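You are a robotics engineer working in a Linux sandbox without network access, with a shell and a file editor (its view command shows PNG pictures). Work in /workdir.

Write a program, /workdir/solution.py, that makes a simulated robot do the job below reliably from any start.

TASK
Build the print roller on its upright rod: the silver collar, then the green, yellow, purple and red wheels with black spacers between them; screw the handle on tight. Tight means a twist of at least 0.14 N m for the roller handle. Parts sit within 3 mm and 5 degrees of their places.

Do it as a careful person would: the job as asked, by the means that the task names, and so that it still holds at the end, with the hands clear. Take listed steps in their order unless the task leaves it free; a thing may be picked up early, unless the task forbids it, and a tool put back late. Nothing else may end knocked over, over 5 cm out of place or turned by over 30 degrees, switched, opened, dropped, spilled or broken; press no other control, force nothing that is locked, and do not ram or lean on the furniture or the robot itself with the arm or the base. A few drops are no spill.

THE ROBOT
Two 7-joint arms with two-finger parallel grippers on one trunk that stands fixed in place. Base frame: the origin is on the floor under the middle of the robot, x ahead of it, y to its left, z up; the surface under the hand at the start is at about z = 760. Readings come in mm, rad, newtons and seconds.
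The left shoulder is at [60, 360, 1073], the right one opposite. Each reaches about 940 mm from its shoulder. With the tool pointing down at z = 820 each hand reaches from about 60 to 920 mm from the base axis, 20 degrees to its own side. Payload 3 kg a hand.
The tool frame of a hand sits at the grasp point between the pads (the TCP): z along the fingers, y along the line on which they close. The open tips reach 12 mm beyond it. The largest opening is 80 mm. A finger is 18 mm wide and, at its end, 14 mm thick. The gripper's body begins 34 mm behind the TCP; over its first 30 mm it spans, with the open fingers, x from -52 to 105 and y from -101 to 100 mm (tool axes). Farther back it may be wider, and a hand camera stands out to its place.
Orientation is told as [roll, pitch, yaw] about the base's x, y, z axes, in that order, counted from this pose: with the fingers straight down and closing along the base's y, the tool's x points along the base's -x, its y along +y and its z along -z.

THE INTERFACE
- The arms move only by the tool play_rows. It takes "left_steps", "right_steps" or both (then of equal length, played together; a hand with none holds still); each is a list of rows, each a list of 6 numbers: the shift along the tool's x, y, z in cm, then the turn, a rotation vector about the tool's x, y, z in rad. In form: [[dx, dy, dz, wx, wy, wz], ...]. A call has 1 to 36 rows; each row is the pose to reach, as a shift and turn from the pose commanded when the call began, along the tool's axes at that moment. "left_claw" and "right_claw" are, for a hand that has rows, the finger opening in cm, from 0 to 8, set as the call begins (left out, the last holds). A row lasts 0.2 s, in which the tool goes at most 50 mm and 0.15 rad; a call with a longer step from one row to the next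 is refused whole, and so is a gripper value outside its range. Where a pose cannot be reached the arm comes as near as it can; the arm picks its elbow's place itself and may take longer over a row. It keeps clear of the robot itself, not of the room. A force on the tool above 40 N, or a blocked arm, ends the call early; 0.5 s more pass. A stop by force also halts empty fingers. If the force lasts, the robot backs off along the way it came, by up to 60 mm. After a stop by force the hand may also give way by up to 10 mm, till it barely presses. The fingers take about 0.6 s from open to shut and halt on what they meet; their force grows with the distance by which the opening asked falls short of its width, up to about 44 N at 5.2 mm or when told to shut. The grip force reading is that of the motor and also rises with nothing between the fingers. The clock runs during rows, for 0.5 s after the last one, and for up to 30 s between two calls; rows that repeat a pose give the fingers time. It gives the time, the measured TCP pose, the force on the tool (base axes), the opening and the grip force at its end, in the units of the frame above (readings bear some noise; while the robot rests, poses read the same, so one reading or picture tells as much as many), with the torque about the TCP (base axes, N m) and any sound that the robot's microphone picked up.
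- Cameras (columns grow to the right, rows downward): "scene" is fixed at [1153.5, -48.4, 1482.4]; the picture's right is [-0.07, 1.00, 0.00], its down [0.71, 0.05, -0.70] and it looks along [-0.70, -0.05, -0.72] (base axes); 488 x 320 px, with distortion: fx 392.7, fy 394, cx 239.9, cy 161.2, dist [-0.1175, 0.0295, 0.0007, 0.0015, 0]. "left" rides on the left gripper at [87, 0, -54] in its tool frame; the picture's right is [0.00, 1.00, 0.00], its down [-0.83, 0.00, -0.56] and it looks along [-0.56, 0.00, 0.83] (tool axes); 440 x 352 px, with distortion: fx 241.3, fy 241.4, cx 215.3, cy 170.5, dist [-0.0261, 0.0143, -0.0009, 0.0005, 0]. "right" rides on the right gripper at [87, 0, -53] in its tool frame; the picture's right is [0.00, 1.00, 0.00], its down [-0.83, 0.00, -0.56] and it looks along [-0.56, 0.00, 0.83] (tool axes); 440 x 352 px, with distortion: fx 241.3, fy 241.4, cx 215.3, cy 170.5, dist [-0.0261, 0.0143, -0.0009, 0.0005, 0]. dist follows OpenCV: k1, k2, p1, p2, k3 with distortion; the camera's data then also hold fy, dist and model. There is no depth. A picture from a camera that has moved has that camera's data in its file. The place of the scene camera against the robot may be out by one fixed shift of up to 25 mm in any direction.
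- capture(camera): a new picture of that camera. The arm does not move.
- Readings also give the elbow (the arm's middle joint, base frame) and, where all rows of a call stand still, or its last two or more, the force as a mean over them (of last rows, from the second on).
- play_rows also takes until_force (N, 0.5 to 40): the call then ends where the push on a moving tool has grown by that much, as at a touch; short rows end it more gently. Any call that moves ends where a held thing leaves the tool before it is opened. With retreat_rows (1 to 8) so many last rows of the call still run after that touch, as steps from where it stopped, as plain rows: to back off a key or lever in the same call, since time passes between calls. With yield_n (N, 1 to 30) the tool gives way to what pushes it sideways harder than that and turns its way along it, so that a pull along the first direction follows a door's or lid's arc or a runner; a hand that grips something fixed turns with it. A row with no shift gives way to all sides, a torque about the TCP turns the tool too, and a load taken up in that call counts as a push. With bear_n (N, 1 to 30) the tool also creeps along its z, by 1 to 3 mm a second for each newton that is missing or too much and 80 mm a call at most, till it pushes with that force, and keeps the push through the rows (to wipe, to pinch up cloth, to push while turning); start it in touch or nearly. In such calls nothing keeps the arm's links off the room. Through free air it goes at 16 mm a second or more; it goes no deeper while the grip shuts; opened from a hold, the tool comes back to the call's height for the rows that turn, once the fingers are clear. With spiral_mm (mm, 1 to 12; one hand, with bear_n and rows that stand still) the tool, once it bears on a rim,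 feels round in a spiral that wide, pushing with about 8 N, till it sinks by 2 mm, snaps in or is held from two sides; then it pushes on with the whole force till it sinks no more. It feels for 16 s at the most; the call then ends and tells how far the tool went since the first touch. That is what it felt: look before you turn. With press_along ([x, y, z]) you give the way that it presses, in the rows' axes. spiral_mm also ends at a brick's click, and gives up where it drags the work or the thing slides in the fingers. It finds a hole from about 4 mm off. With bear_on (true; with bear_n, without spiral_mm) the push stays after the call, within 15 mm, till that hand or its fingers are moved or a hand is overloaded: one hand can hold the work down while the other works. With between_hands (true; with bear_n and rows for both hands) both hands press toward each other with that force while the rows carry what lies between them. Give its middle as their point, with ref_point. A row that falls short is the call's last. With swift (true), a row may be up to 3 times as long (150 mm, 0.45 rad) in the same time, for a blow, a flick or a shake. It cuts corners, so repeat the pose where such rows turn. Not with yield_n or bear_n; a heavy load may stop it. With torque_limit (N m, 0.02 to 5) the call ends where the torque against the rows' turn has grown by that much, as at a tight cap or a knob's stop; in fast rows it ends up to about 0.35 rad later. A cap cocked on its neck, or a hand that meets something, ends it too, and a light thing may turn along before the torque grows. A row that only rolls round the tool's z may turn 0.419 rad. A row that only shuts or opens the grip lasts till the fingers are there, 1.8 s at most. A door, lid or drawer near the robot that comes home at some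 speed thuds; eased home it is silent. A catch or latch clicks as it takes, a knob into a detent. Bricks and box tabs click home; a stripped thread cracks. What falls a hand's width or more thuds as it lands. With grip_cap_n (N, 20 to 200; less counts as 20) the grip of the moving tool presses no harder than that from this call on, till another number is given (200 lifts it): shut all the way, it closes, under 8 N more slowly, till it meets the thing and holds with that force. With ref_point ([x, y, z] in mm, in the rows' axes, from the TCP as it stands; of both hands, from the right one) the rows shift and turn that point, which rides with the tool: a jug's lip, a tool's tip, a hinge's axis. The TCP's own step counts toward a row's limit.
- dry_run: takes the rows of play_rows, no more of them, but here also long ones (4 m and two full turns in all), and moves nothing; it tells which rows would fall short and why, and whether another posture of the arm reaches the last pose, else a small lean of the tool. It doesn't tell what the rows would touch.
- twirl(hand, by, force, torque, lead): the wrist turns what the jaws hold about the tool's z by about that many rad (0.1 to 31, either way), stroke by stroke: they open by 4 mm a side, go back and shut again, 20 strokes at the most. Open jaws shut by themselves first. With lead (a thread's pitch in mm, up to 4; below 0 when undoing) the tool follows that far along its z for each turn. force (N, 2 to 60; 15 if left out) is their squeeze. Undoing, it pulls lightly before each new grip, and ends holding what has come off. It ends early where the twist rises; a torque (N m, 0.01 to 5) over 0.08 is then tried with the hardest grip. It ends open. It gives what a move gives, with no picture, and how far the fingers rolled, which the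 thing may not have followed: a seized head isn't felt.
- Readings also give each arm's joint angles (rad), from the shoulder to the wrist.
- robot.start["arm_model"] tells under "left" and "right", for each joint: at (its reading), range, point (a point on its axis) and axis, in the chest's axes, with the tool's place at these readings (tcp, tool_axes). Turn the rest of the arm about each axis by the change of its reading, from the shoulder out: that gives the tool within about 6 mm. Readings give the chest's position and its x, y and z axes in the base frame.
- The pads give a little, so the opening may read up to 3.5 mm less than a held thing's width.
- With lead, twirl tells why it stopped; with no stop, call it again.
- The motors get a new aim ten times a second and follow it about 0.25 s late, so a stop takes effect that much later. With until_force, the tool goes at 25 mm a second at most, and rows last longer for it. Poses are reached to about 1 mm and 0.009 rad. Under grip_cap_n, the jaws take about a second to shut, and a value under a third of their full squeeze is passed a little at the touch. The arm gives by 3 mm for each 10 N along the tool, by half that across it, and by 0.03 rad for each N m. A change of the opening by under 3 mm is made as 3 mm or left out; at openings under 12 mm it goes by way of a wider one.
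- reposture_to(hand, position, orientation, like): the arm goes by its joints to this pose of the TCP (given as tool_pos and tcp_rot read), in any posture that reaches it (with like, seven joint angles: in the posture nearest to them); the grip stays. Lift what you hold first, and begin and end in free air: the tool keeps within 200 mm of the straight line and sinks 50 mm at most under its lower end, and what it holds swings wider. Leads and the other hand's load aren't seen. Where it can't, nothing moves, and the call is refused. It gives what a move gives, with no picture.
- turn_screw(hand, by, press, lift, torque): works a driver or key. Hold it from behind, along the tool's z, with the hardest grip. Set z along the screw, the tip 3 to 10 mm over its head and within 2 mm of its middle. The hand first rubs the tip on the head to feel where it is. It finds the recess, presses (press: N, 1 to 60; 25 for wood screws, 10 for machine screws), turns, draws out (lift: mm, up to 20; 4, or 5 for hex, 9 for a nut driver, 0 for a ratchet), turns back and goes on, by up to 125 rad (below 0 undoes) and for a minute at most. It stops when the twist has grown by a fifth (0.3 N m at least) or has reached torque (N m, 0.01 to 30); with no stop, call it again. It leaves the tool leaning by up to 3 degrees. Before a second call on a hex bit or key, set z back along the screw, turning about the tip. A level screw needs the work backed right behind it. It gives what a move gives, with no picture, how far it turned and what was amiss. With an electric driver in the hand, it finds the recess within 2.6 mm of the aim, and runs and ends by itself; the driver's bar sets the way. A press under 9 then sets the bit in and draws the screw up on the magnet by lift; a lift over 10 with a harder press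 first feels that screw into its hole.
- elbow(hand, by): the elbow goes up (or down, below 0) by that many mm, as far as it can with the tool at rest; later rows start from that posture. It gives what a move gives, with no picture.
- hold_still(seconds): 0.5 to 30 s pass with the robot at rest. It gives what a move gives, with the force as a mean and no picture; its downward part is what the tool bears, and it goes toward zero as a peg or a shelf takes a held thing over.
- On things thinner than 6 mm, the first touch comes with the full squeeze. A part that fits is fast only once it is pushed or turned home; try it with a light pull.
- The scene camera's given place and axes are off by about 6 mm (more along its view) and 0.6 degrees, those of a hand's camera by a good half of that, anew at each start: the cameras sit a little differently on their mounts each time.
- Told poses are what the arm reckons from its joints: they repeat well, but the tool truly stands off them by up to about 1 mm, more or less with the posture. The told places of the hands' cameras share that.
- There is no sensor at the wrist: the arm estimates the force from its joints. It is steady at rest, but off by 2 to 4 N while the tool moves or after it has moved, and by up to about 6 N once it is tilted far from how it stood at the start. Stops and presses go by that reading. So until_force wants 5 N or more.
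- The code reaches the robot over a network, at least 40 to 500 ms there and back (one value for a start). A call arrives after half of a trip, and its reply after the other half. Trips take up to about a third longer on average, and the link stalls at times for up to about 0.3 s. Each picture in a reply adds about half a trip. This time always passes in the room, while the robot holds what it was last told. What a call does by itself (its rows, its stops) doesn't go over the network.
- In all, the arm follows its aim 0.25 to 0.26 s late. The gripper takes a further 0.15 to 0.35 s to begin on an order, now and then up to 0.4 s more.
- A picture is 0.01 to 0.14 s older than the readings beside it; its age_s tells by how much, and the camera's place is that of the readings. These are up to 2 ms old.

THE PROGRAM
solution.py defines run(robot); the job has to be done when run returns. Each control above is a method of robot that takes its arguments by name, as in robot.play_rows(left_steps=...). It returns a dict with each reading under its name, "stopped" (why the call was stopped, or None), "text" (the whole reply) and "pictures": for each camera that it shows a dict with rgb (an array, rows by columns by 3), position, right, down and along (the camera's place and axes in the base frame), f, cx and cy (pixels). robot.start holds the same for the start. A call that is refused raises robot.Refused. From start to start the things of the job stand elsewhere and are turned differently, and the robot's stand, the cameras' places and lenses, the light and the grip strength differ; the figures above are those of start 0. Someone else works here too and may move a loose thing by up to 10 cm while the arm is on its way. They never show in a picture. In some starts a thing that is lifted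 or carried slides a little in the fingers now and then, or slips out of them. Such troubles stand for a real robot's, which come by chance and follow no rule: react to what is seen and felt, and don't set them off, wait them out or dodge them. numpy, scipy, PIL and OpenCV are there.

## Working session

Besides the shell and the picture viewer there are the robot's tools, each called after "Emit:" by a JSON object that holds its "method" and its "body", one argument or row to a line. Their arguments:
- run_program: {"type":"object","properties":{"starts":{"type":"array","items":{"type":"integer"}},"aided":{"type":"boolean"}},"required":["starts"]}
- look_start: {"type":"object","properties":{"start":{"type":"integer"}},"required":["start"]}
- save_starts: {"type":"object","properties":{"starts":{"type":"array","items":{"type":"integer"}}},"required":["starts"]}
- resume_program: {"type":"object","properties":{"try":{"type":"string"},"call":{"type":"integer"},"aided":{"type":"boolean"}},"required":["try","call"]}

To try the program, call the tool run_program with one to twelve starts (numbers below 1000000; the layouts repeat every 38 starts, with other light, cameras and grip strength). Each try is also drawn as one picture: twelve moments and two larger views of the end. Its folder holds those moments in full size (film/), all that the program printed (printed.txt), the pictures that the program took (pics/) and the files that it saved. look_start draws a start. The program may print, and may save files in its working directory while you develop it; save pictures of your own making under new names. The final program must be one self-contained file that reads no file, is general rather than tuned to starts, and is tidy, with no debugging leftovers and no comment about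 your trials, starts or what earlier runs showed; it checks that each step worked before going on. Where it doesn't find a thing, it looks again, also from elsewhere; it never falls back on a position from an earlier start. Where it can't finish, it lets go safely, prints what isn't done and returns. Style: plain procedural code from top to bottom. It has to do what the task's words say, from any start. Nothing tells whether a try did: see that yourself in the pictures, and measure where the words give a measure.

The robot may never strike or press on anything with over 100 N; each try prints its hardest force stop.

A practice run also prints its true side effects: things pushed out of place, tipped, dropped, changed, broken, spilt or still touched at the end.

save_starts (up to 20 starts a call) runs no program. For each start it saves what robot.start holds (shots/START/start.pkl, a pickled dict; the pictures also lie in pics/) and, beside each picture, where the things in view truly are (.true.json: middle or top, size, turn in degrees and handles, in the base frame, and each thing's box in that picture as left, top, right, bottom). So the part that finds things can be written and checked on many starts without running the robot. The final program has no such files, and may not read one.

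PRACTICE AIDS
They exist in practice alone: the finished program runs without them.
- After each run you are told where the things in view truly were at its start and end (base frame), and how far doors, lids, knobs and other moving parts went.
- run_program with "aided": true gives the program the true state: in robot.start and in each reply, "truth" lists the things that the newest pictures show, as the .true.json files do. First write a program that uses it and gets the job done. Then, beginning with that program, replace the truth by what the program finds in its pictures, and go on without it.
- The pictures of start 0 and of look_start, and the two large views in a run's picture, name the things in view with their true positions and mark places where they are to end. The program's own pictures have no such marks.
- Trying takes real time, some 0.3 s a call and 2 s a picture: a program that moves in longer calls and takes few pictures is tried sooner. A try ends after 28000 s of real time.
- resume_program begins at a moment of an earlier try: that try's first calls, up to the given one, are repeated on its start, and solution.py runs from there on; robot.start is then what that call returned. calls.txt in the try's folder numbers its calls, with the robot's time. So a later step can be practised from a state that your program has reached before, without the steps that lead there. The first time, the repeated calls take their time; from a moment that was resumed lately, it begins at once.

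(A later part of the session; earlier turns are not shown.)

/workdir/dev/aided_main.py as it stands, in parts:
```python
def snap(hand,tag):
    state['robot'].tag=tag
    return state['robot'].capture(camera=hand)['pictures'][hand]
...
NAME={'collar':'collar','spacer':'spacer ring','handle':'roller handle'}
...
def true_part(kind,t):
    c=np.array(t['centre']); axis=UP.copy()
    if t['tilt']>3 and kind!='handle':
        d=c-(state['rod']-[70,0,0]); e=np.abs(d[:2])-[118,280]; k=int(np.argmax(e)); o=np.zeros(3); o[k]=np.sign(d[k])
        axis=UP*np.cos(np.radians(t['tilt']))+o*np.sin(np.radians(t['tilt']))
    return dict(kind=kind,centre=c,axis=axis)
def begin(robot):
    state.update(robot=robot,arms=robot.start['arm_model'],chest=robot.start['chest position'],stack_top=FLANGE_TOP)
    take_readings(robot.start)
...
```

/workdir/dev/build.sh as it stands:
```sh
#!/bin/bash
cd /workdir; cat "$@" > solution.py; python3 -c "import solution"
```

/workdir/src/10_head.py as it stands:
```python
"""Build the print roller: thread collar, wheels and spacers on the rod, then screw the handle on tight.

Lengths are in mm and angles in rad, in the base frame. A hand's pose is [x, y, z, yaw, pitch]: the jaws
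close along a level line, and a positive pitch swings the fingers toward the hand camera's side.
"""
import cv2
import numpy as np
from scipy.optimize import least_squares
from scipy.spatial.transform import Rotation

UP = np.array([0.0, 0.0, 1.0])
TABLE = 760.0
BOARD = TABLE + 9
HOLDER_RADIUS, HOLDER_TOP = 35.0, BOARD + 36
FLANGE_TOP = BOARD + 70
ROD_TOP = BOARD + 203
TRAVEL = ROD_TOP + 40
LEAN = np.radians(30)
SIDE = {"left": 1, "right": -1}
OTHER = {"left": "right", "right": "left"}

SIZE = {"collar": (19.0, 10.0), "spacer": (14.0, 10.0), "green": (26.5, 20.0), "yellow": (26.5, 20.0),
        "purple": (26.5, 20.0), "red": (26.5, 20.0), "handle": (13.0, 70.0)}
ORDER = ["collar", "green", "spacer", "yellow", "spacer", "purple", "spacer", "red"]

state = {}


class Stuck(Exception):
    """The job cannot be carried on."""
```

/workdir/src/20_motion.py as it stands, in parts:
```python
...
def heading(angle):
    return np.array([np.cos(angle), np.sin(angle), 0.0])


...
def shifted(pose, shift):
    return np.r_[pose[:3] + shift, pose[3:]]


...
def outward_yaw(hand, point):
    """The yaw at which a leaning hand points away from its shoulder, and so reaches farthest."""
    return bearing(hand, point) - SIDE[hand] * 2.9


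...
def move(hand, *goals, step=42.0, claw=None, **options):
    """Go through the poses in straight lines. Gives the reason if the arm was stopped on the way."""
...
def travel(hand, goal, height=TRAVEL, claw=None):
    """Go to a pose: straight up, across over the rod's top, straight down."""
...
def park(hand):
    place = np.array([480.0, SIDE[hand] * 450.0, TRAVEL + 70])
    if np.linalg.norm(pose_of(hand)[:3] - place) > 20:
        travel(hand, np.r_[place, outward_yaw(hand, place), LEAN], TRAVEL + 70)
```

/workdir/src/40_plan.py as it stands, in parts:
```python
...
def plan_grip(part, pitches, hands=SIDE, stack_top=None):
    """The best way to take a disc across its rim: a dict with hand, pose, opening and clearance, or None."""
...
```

View /tmp/m1.png

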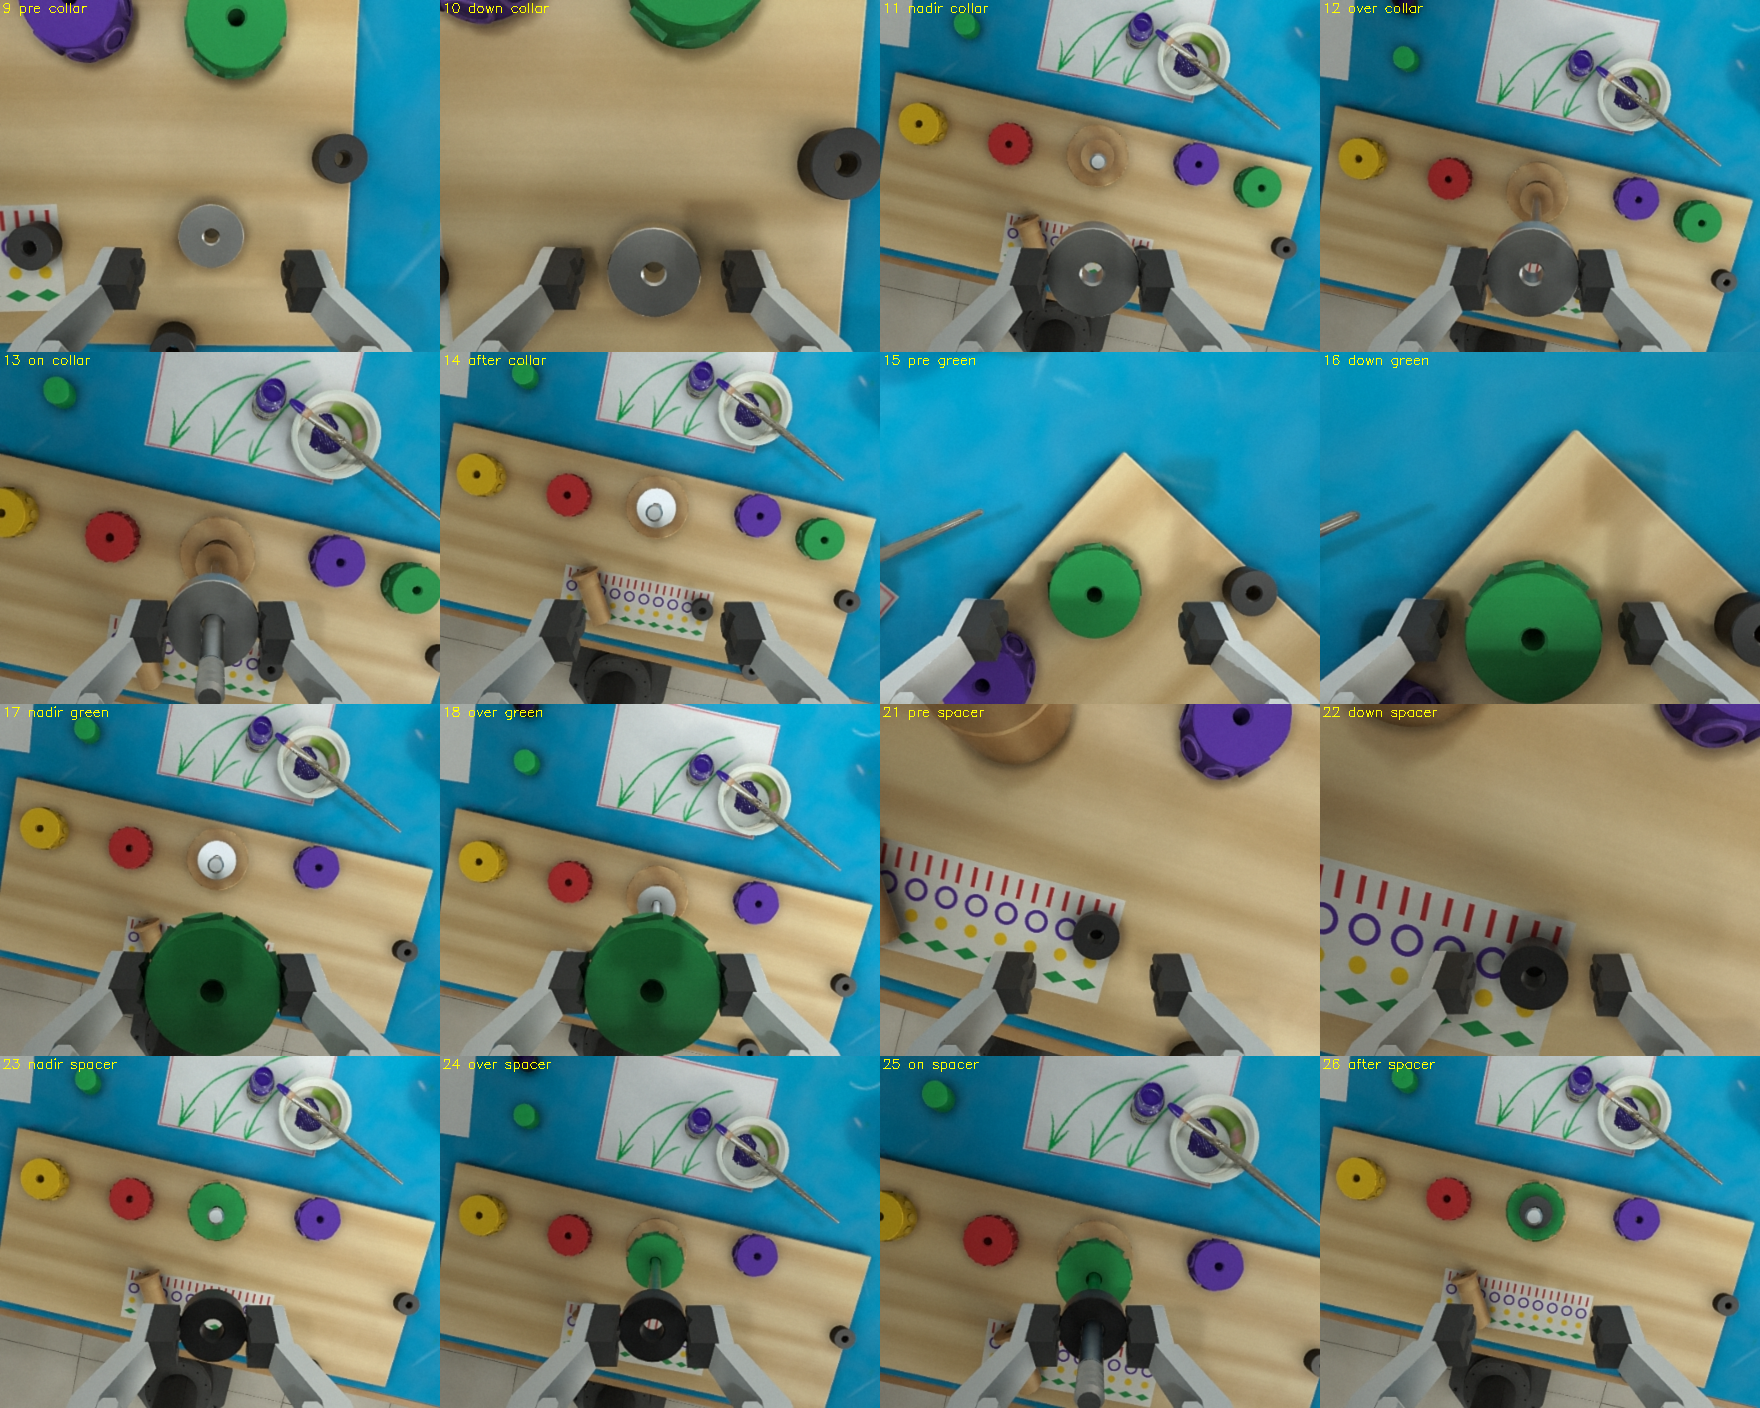

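```bash
cd /workdir; cat > dev/collect.py <<'EOF'

def survey():
    seen={}
    for hand in SIDE:
        p=np.array([560,SIDE[hand]*200,1120.]); travel(hand,np.r_[p,-SIDE[hand]*np.pi,np.radians(34)]); snap(hand,'high')
        for t in state['robot'].truth: seen[t['name'],tuple(t.get('centre',[]))]=t
    allt=list(seen.values())
    rod=np.array([t for t in allt if t['name']=='roller rod'][0]['centre']); rod[2]=ROD_TOP; state['rod']=rod
    park('right')
    for hand in SIDE:
        yaw=outward_yaw(hand,rod)
        travel(hand,np.r_[rod[:2]+45*heading(yaw)[:2],998,yaw,LEAN],1000); snap(hand,'rod')
        for dy in (90,300):
            p=np.array([rod[0]-140,rod[1]+SIDE[hand]*dy,1000.])
            move(hand,np.r_[p,-SIDE[hand]*np.pi,np.radians(34)]); snap(hand,'low')
            for t in state['robot'].truth: seen[t['name'],tuple(t.get('centre',[]))]=t
        park(hand)
    allt=list(seen.values())
    state['corner']=np.round(rod[:2])-[400,650]
    g=np.full((800,1300),TABLE,np.float32); g[400-188:400+48,650-280:650+280]=BOARD; g[400+90:,650-230:650+100]=TABLE+42; g[400+70:,650-230:650-150]=TABLE+42; state['ground']=g
    parts=[]
    def uniq(name):
        L=[]
        for t in allt:
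            if t['name']==name and all(np.linalg.norm(np.subtract(t['centre'],u['centre']))>8 for u in L): L.append(t)
        return L
    for kind,t in zip(['green','purple','red','yellow'],sorted(uniq('print wheel'),key=lambda t:t['centre'][1])): parts.append(true_part(kind,t))
    for kind in('collar','spacer'): parts+=[true_part(kind,t) for t in uniq(NAME[kind])]
    h=true_part('handle',uniq('roller handle')[0]); h['axis']=np.array([0,1.,0]); parts.append(h)
    state['parts']=parts
def run(robot):
    robot.verbose=False
    begin(robot); survey(); rng=np.random.default_rng(int(abs(state['parts'][0]['centre']).sum()))
    todo=[state['parts'][rng.integers(4)]]+state['parts'][4:]
    todo.sort(key=lambda p:p['centre'][1])
    for part in todo:
        c=part['centre']; hand='left' if c[1]>0 else 'right'
        g=None if part['kind']=='handle' else plan_grip(part,[LEAN]) if part['axis'][2]>0.99 else None
        if g: hand=g['hand']; goal=shifted(g['pose'],UP*45)
        else:
            yaw=outward_yaw(hand,c); goal=np.r_[c[:2]+45*heading(yaw)[:2],870 if np.linalg.norm((c+45*heading(yaw)-state['rod'])[:2])>170 else 995,yaw,LEAN]
        park(OTHER[hand]); print(part['kind'],bool(g),travel(hand,goal,1000,claw=g['opening'] if g else 80)); snap(hand,'pre '+part['kind'])
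EOF
dev/build.sh src/10_head.py src/20_motion.py src/40_plan.py dev/aided_main.py dev/collect.py dev/shim.py
```

```text
(no output)
```

Emit:
{"method": "run_program", "body": {
  "starts": [1,2,3,9],
  "aided": true
}}

```text
start 1: the program ran to its end; ended at 77 s after 37 calls; force stops 0; side effects: none; picture: runs/016_start1/film.png
truly, at the start (base frame, mm): collar middle [515.0, -292.0, 774.0], turned -84.0 degrees; print wheel middle [645.0, -300.0, 779.0], turned -90.0 degrees; spacer ring middle [522.0, -187.0, 774.0], turned 96.0 degrees; print wheel middle [640.0, 100.0, 779.0], turned -90.0 degrees; spacer ring middle [514.0, 76.0, 774.0], turned 124.0 degrees; print wheel middle [633.0, -207.0, 779.0], turned -115.0 degrees; spacer ring middle [584.0, 174.0, 774.0], turned 95.0 degrees; print wheel middle [635.0, 10.0, 779.0], turned -90.0 degrees; roller handle middle [485.0, -137.0, 784.0], turned -99.0 degrees; bottle cap middle [770.0, 100.0, 766.0], turned -90.0 degrees; roller rod middle [645.0, -100.0, 870.0], turned -90.0 degrees; paint jar lid middle [840.0, 115.0, 765.0], turned -70.0 degrees; blank drawing sheet middle [795.0, 285.0, 760.0], its own corners [[714.0, 384.0, 760.0], [729.0, 175.0, 760.0], [876.0, 185.0, 760.0], [862.0, 395.0, 760.0]], 100% lying open; paint jar lid middle [915.0, 85.0, 794.0], turned -80.0 degrees; white paint jar middle [915.0, 85.0, 779.0], turned -80.0 degrees; roller work board middle [575.0, -100.0, 782.0], turned -90.0 degrees
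truly, at the end (base frame, mm): collar middle [515.0, -292.0, 774.0], turned -84.0 degrees; print wheel middle [645.0, -300.0, 779.0], turned -90.0 degrees; spacer ring middle [522.0, -187.0, 774.0], turned 96.0 degrees; print wheel middle [640.0, 100.0, 779.0], turned -90.0 degrees; spacer ring middle [514.0, 76.0, 774.0], turned 124.0 degrees; print wheel middle [633.0, -207.0, 779.0], turned -115.0 degrees; spacer ring middle [584.0, 174.0, 774.0], turned 95.0 degrees; print wheel middle [635.0, 10.0, 779.0], turned -90.0 degrees; roller handle middle [485.0, -137.0, 784.0], turned -99.0 degrees; bottle cap middle [770.0, 100.0, 766.0], turned -90.0 degrees; blank drawing sheet middle [795.0, 285.0, 760.0], its own corners [[714.0, 384.0, 760.0], [729.0, 175.0, 760.0], [876.0, 185.0, 760.0], [862.0, 395.0, 760.0]], 100% lying open; paint jar lid middle [840.0, 115.0, 765.0], turned -70.0 degrees; roller rod middle [645.0, -100.0, 870.0], turned -90.0 degrees; roller work board middle [575.0, -100.0, 782.0], turned -90.0 degrees; paint jar lid middle [915.0, 85.0, 794.0], turned -80.0 degrees; white paint jar middle [915.0, 85.0, 779.0], turned -80.0 degrees
collar True None
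spacer True None
handle False None
spacer True None
yellow True None
spacer True None
real 52 s, cpu 1 s, 17 pictures

start 2: the program ran to its end; ended at 86 s after 39 calls; force stops 0; side effects: none; picture: runs/016_start2/film.png
truly, at the start (base frame, mm): collar middle [702.0, -245.0, 774.0], turned 116.0 degrees; print wheel middle [795.0, -250.0, 779.0], turned -90.0 degrees; spacer ring middle [660.0, 173.0, 774.0], turned 72.0 degrees; print wheel middle [801.0, 199.0, 779.0], turned -107.0 degrees; spacer ring middle [684.0, -118.0, 774.0], turned 31.0 degrees; print wheel middle [795.0, -160.0, 779.0], turned -90.0 degrees; spacer ring middle [724.0, 221.0, 774.0], turned 88.0 degrees; print wheel middle [797.0, 51.0, 779.0], turned -13.0 degrees; roller handle middle [665.0, -172.0, 784.0], turned 62.0 degrees; roller rod middle [795.0, -50.0, 870.0], turned -90.0 degrees; roller work board middle [725.0, -50.0, 782.0], turned -90.0 degrees
truly, at the end (base frame, mm): collar middle [702.0, -245.0, 774.0], turned 116.0 degrees; print wheel middle [795.0, -250.0, 779.0], turned -90.0 degrees; spacer ring middle [660.0, 173.0, 774.0], turned 72.0 degrees; print wheel middle [801.0, 199.0, 779.0], turned -107.0 degrees; spacer ring middle [684.0, -118.0, 774.0], turned 31.0 degrees; print wheel middle [795.0, -160.0, 779.0], turned -90.0 degrees; spacer ring middle [724.0, 221.0, 774.0], turned 88.0 degrees; print wheel middle [797.0, 51.0, 779.0], turned -13.0 degrees; roller handle middle [668.0, -174.0, 784.0], turned -15.0 degrees; bottle cap middle [920.0, 150.0, 766.0], turned -90.0 degrees; blank drawing sheet middle [945.0, 335.0, 760.0], its own corners [[864.0, 434.0, 760.0], [879.0, 225.0, 760.0], [1026.0, 235.0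, 760.0], [1012.0, 445.0, 760.0]], 100% lying open; roller work board middle [725.0, -50.0, 782.0], turned -90.0 degrees; paint jar lid middle [990.0, 165.0, 765.0], turned -70.0 degrees; roller rod middle [795.0, -50.0, 870.0], turned -90.0 degrees; paint jar lid middle [1065.0, 135.0, 794.0], turned -80.0 degrees; white paint jar middle [1065.0, 135.0, 779.0], turned -80.0 degrees
collar True None
handle False None
spacer True None
red True None
spacer True None
spacer True None
real 60 s, cpu 1 s, 17 pictures

start 3: the program ran to its end; ended at 67 s after 34 calls; force stops 0; side effects: none; picture: runs/016_start3/film.png
truly, at the start (base frame, mm): collar middle [647.0, -230.0, 774.0], turned -80.0 degrees; print wheel middle [745.0, -250.0, 779.0], turned -90.0 degrees; spacer ring middle [741.0, 102.0, 774.0], turned -122.0 degrees; print wheel middle [742.0, 177.0, 779.0], turned -170.0 degrees; spacer ring middle [608.0, -63.0, 774.0], turned 82.0 degrees; print wheel middle [759.0, -142.0, 779.0], turned 43.0 degrees; spacer ring middle [582.0, -150.0, 774.0], turned 0.0 degrees; print wheel middle [733.0, 23.0, 779.0], turned -145.0 degrees; roller handle middle [778.0, -396.0, 775.0], turned 129.0 degrees; roller rod middle [745.0, -50.0, 870.0], turned -90.0 degrees; roller work board middle [675.0, -50.0, 782.0], turned -90.0 degrees
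truly, at the end (base frame, mm): collar middle [647.0, -230.0, 774.0], turned -80.0 degrees; print wheel middle [745.0, -250.0, 779.0], turned -90.0 degrees; spacer ring middle [741.0, 102.0, 774.0], turned -122.0 degrees; print wheel middle [742.0, 177.0, 779.0], turned -170.0 degrees; spacer ring middle [608.0, -63.0, 774.0], turned 82.0 degrees; print wheel middle [759.0, -142.0, 779.0], turned 43.0 degrees; spacer ring middle [582.0, -150.0, 774.0], turned 0.0 degrees; print wheel middle [733.0, 23.0, 779.0], turned -145.0 degrees; roller handle middle [778.0, -396.0, 775.0], turned 129.0 degrees; bottle cap middle [870.0, 150.0, 766.0], turned -90.0 degrees; roller rod middle [745.0, -50.0, 870.0], turned -90.0 degrees; roller work board middle [675.0, -50.0, 782.0], turned -90.0 degrees; grass painting middle [911.0, -51.0, 760.0], its own corners [[837.0, 53.0, 760.0], [840.0, -158.0, 760.0], [988.0, -155.0, 760.0], [987.0, 55.0, 760.0]], 100% lying open; violet paint jar middle [905.0, -67.0, 779.0], turned -98.0 degrees; mixing cup middle [882.0, -136.0, 775.0], turned -90.0 degrees; blank drawing sheet middle [895.0, 335.0, 760.0], its own corners [[814.0, 434.0, 760.0], [829.0, 225.0, 760.0], [976.0, 235.0, 760.0], [962.0, 445.0, 760.0]], 100% lying open
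handle False None
collar True None
spacer True None
spacer True None
red True None
spacer True None
real 45 s, cpu 1 s, 17 pictures

start 9: the program ran to its end; ended at 72 s after 36 calls; force stops 0; side effects: none; picture: runs/016_start9/film.png
truly, at the start (base frame, mm): collar middle [573.0, -148.0, 774.0], turned -169.0 degrees; print wheel middle [645.0, -150.0, 779.0], turned -90.0 degrees; spacer ring middle [535.0, 149.0, 774.0], turned 22.0 degrees; print wheel middle [640.0, 250.0, 779.0], turned -90.0 degrees; spacer ring middle [645.0, -228.0, 774.0], turned 31.0 degrees; print wheel middle [645.0, -60.0, 779.0], turned -90.0 degrees; spacer ring middle [699.0, 48.0, 771.0], turned 150.0 degrees; print wheel middle [616.0, 139.0, 779.0], turned 34.0 degrees; roller handle middle [518.0, -199.0, 784.0], turned 77.0 degrees; roller rod middle [645.0, 50.0, 870.0], turned -90.0 degrees; roller work board middle [575.0, 50.0, 782.0], turned -90.0 degrees; bottle cap middle [770.0, 250.0, 766.0], turned -90.0 degrees
truly, at the end (base frame, mm): collar middle [573.0, -148.0, 774.0], turned -169.0 degrees; print wheel middle [645.0, -150.0, 779.0], turned -90.0 degrees; spacer ring middle [535.0, 149.0, 774.0], turned 22.0 degrees; print wheel middle [640.0, 250.0, 779.0], turned -90.0 degrees; spacer ring middle [645.0, -228.0, 774.0], turned 31.0 degrees; print wheel middle [645.0, -60.0, 779.0], turned -90.0 degrees; spacer ring middle [699.0, 48.0, 771.0], turned 150.0 degrees; print wheel middle [616.0, 139.0, 779.0], turned 34.0 degrees; roller handle middle [518.0, -199.0, 784.0], turned 77.0 degrees; roller work board middle [575.0, 50.0, 782.0], turned -90.0 degrees; roller rod middle [645.0, 50.0, 870.0], turned -90.0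 degrees; bottle cap middle [770.0, 250.0, 766.0], turned -90.0 degrees; violet paint jar middle [805.0, 33.0, 779.0], turned -98.0 degrees; grass painting middle [811.0, 50.0, 760.0], its own corners [[737.0, 153.0, 760.0], [740.0, -58.0, 760.0], [888.0, -54.0, 760.0], [887.0, 155.0, 760.0]], 100% lying open; mixing cup middle [782.0, -36.0, 775.0], turned -90.0 degrees; wide flat paintbrush middle [763.0, -70.0, 794.0], turned 65.0 degrees
spacer True None
handle False None
collar True None
spacer False None
red True None
spacer True None
real 48 s, cpu 1 s, 17 pictures
```

```bash
cd /workdir; tail -n 12 runs/01[6-9]*/printed.txt | cut -c1-200
```

```text
==> runs/016_start1/printed.txt <==
collar True None
spacer True None
handle False None
spacer True None
yellow True None
spacer True None
real 52 s, cpu 1 s, 17 pictures

==> runs/016_start2/printed.txt <==
collar True None
handle False None
spacer True None
red True None
spacer True None
spacer True None
real 60 s, cpu 1 s, 17 pictures

==> runs/016_start3/printed.txt <==
handle False None
collar True None
spacer True None
spacer True None
red True None
spacer True None
real 45 s, cpu 1 s, 17 pictures

==> runs/016_start9/printed.txt <==
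spacer True None
handle False None
collar True None
spacer False None
red True None
spacer True None
real 48 s, cpu 1 s, 17 pictures
```

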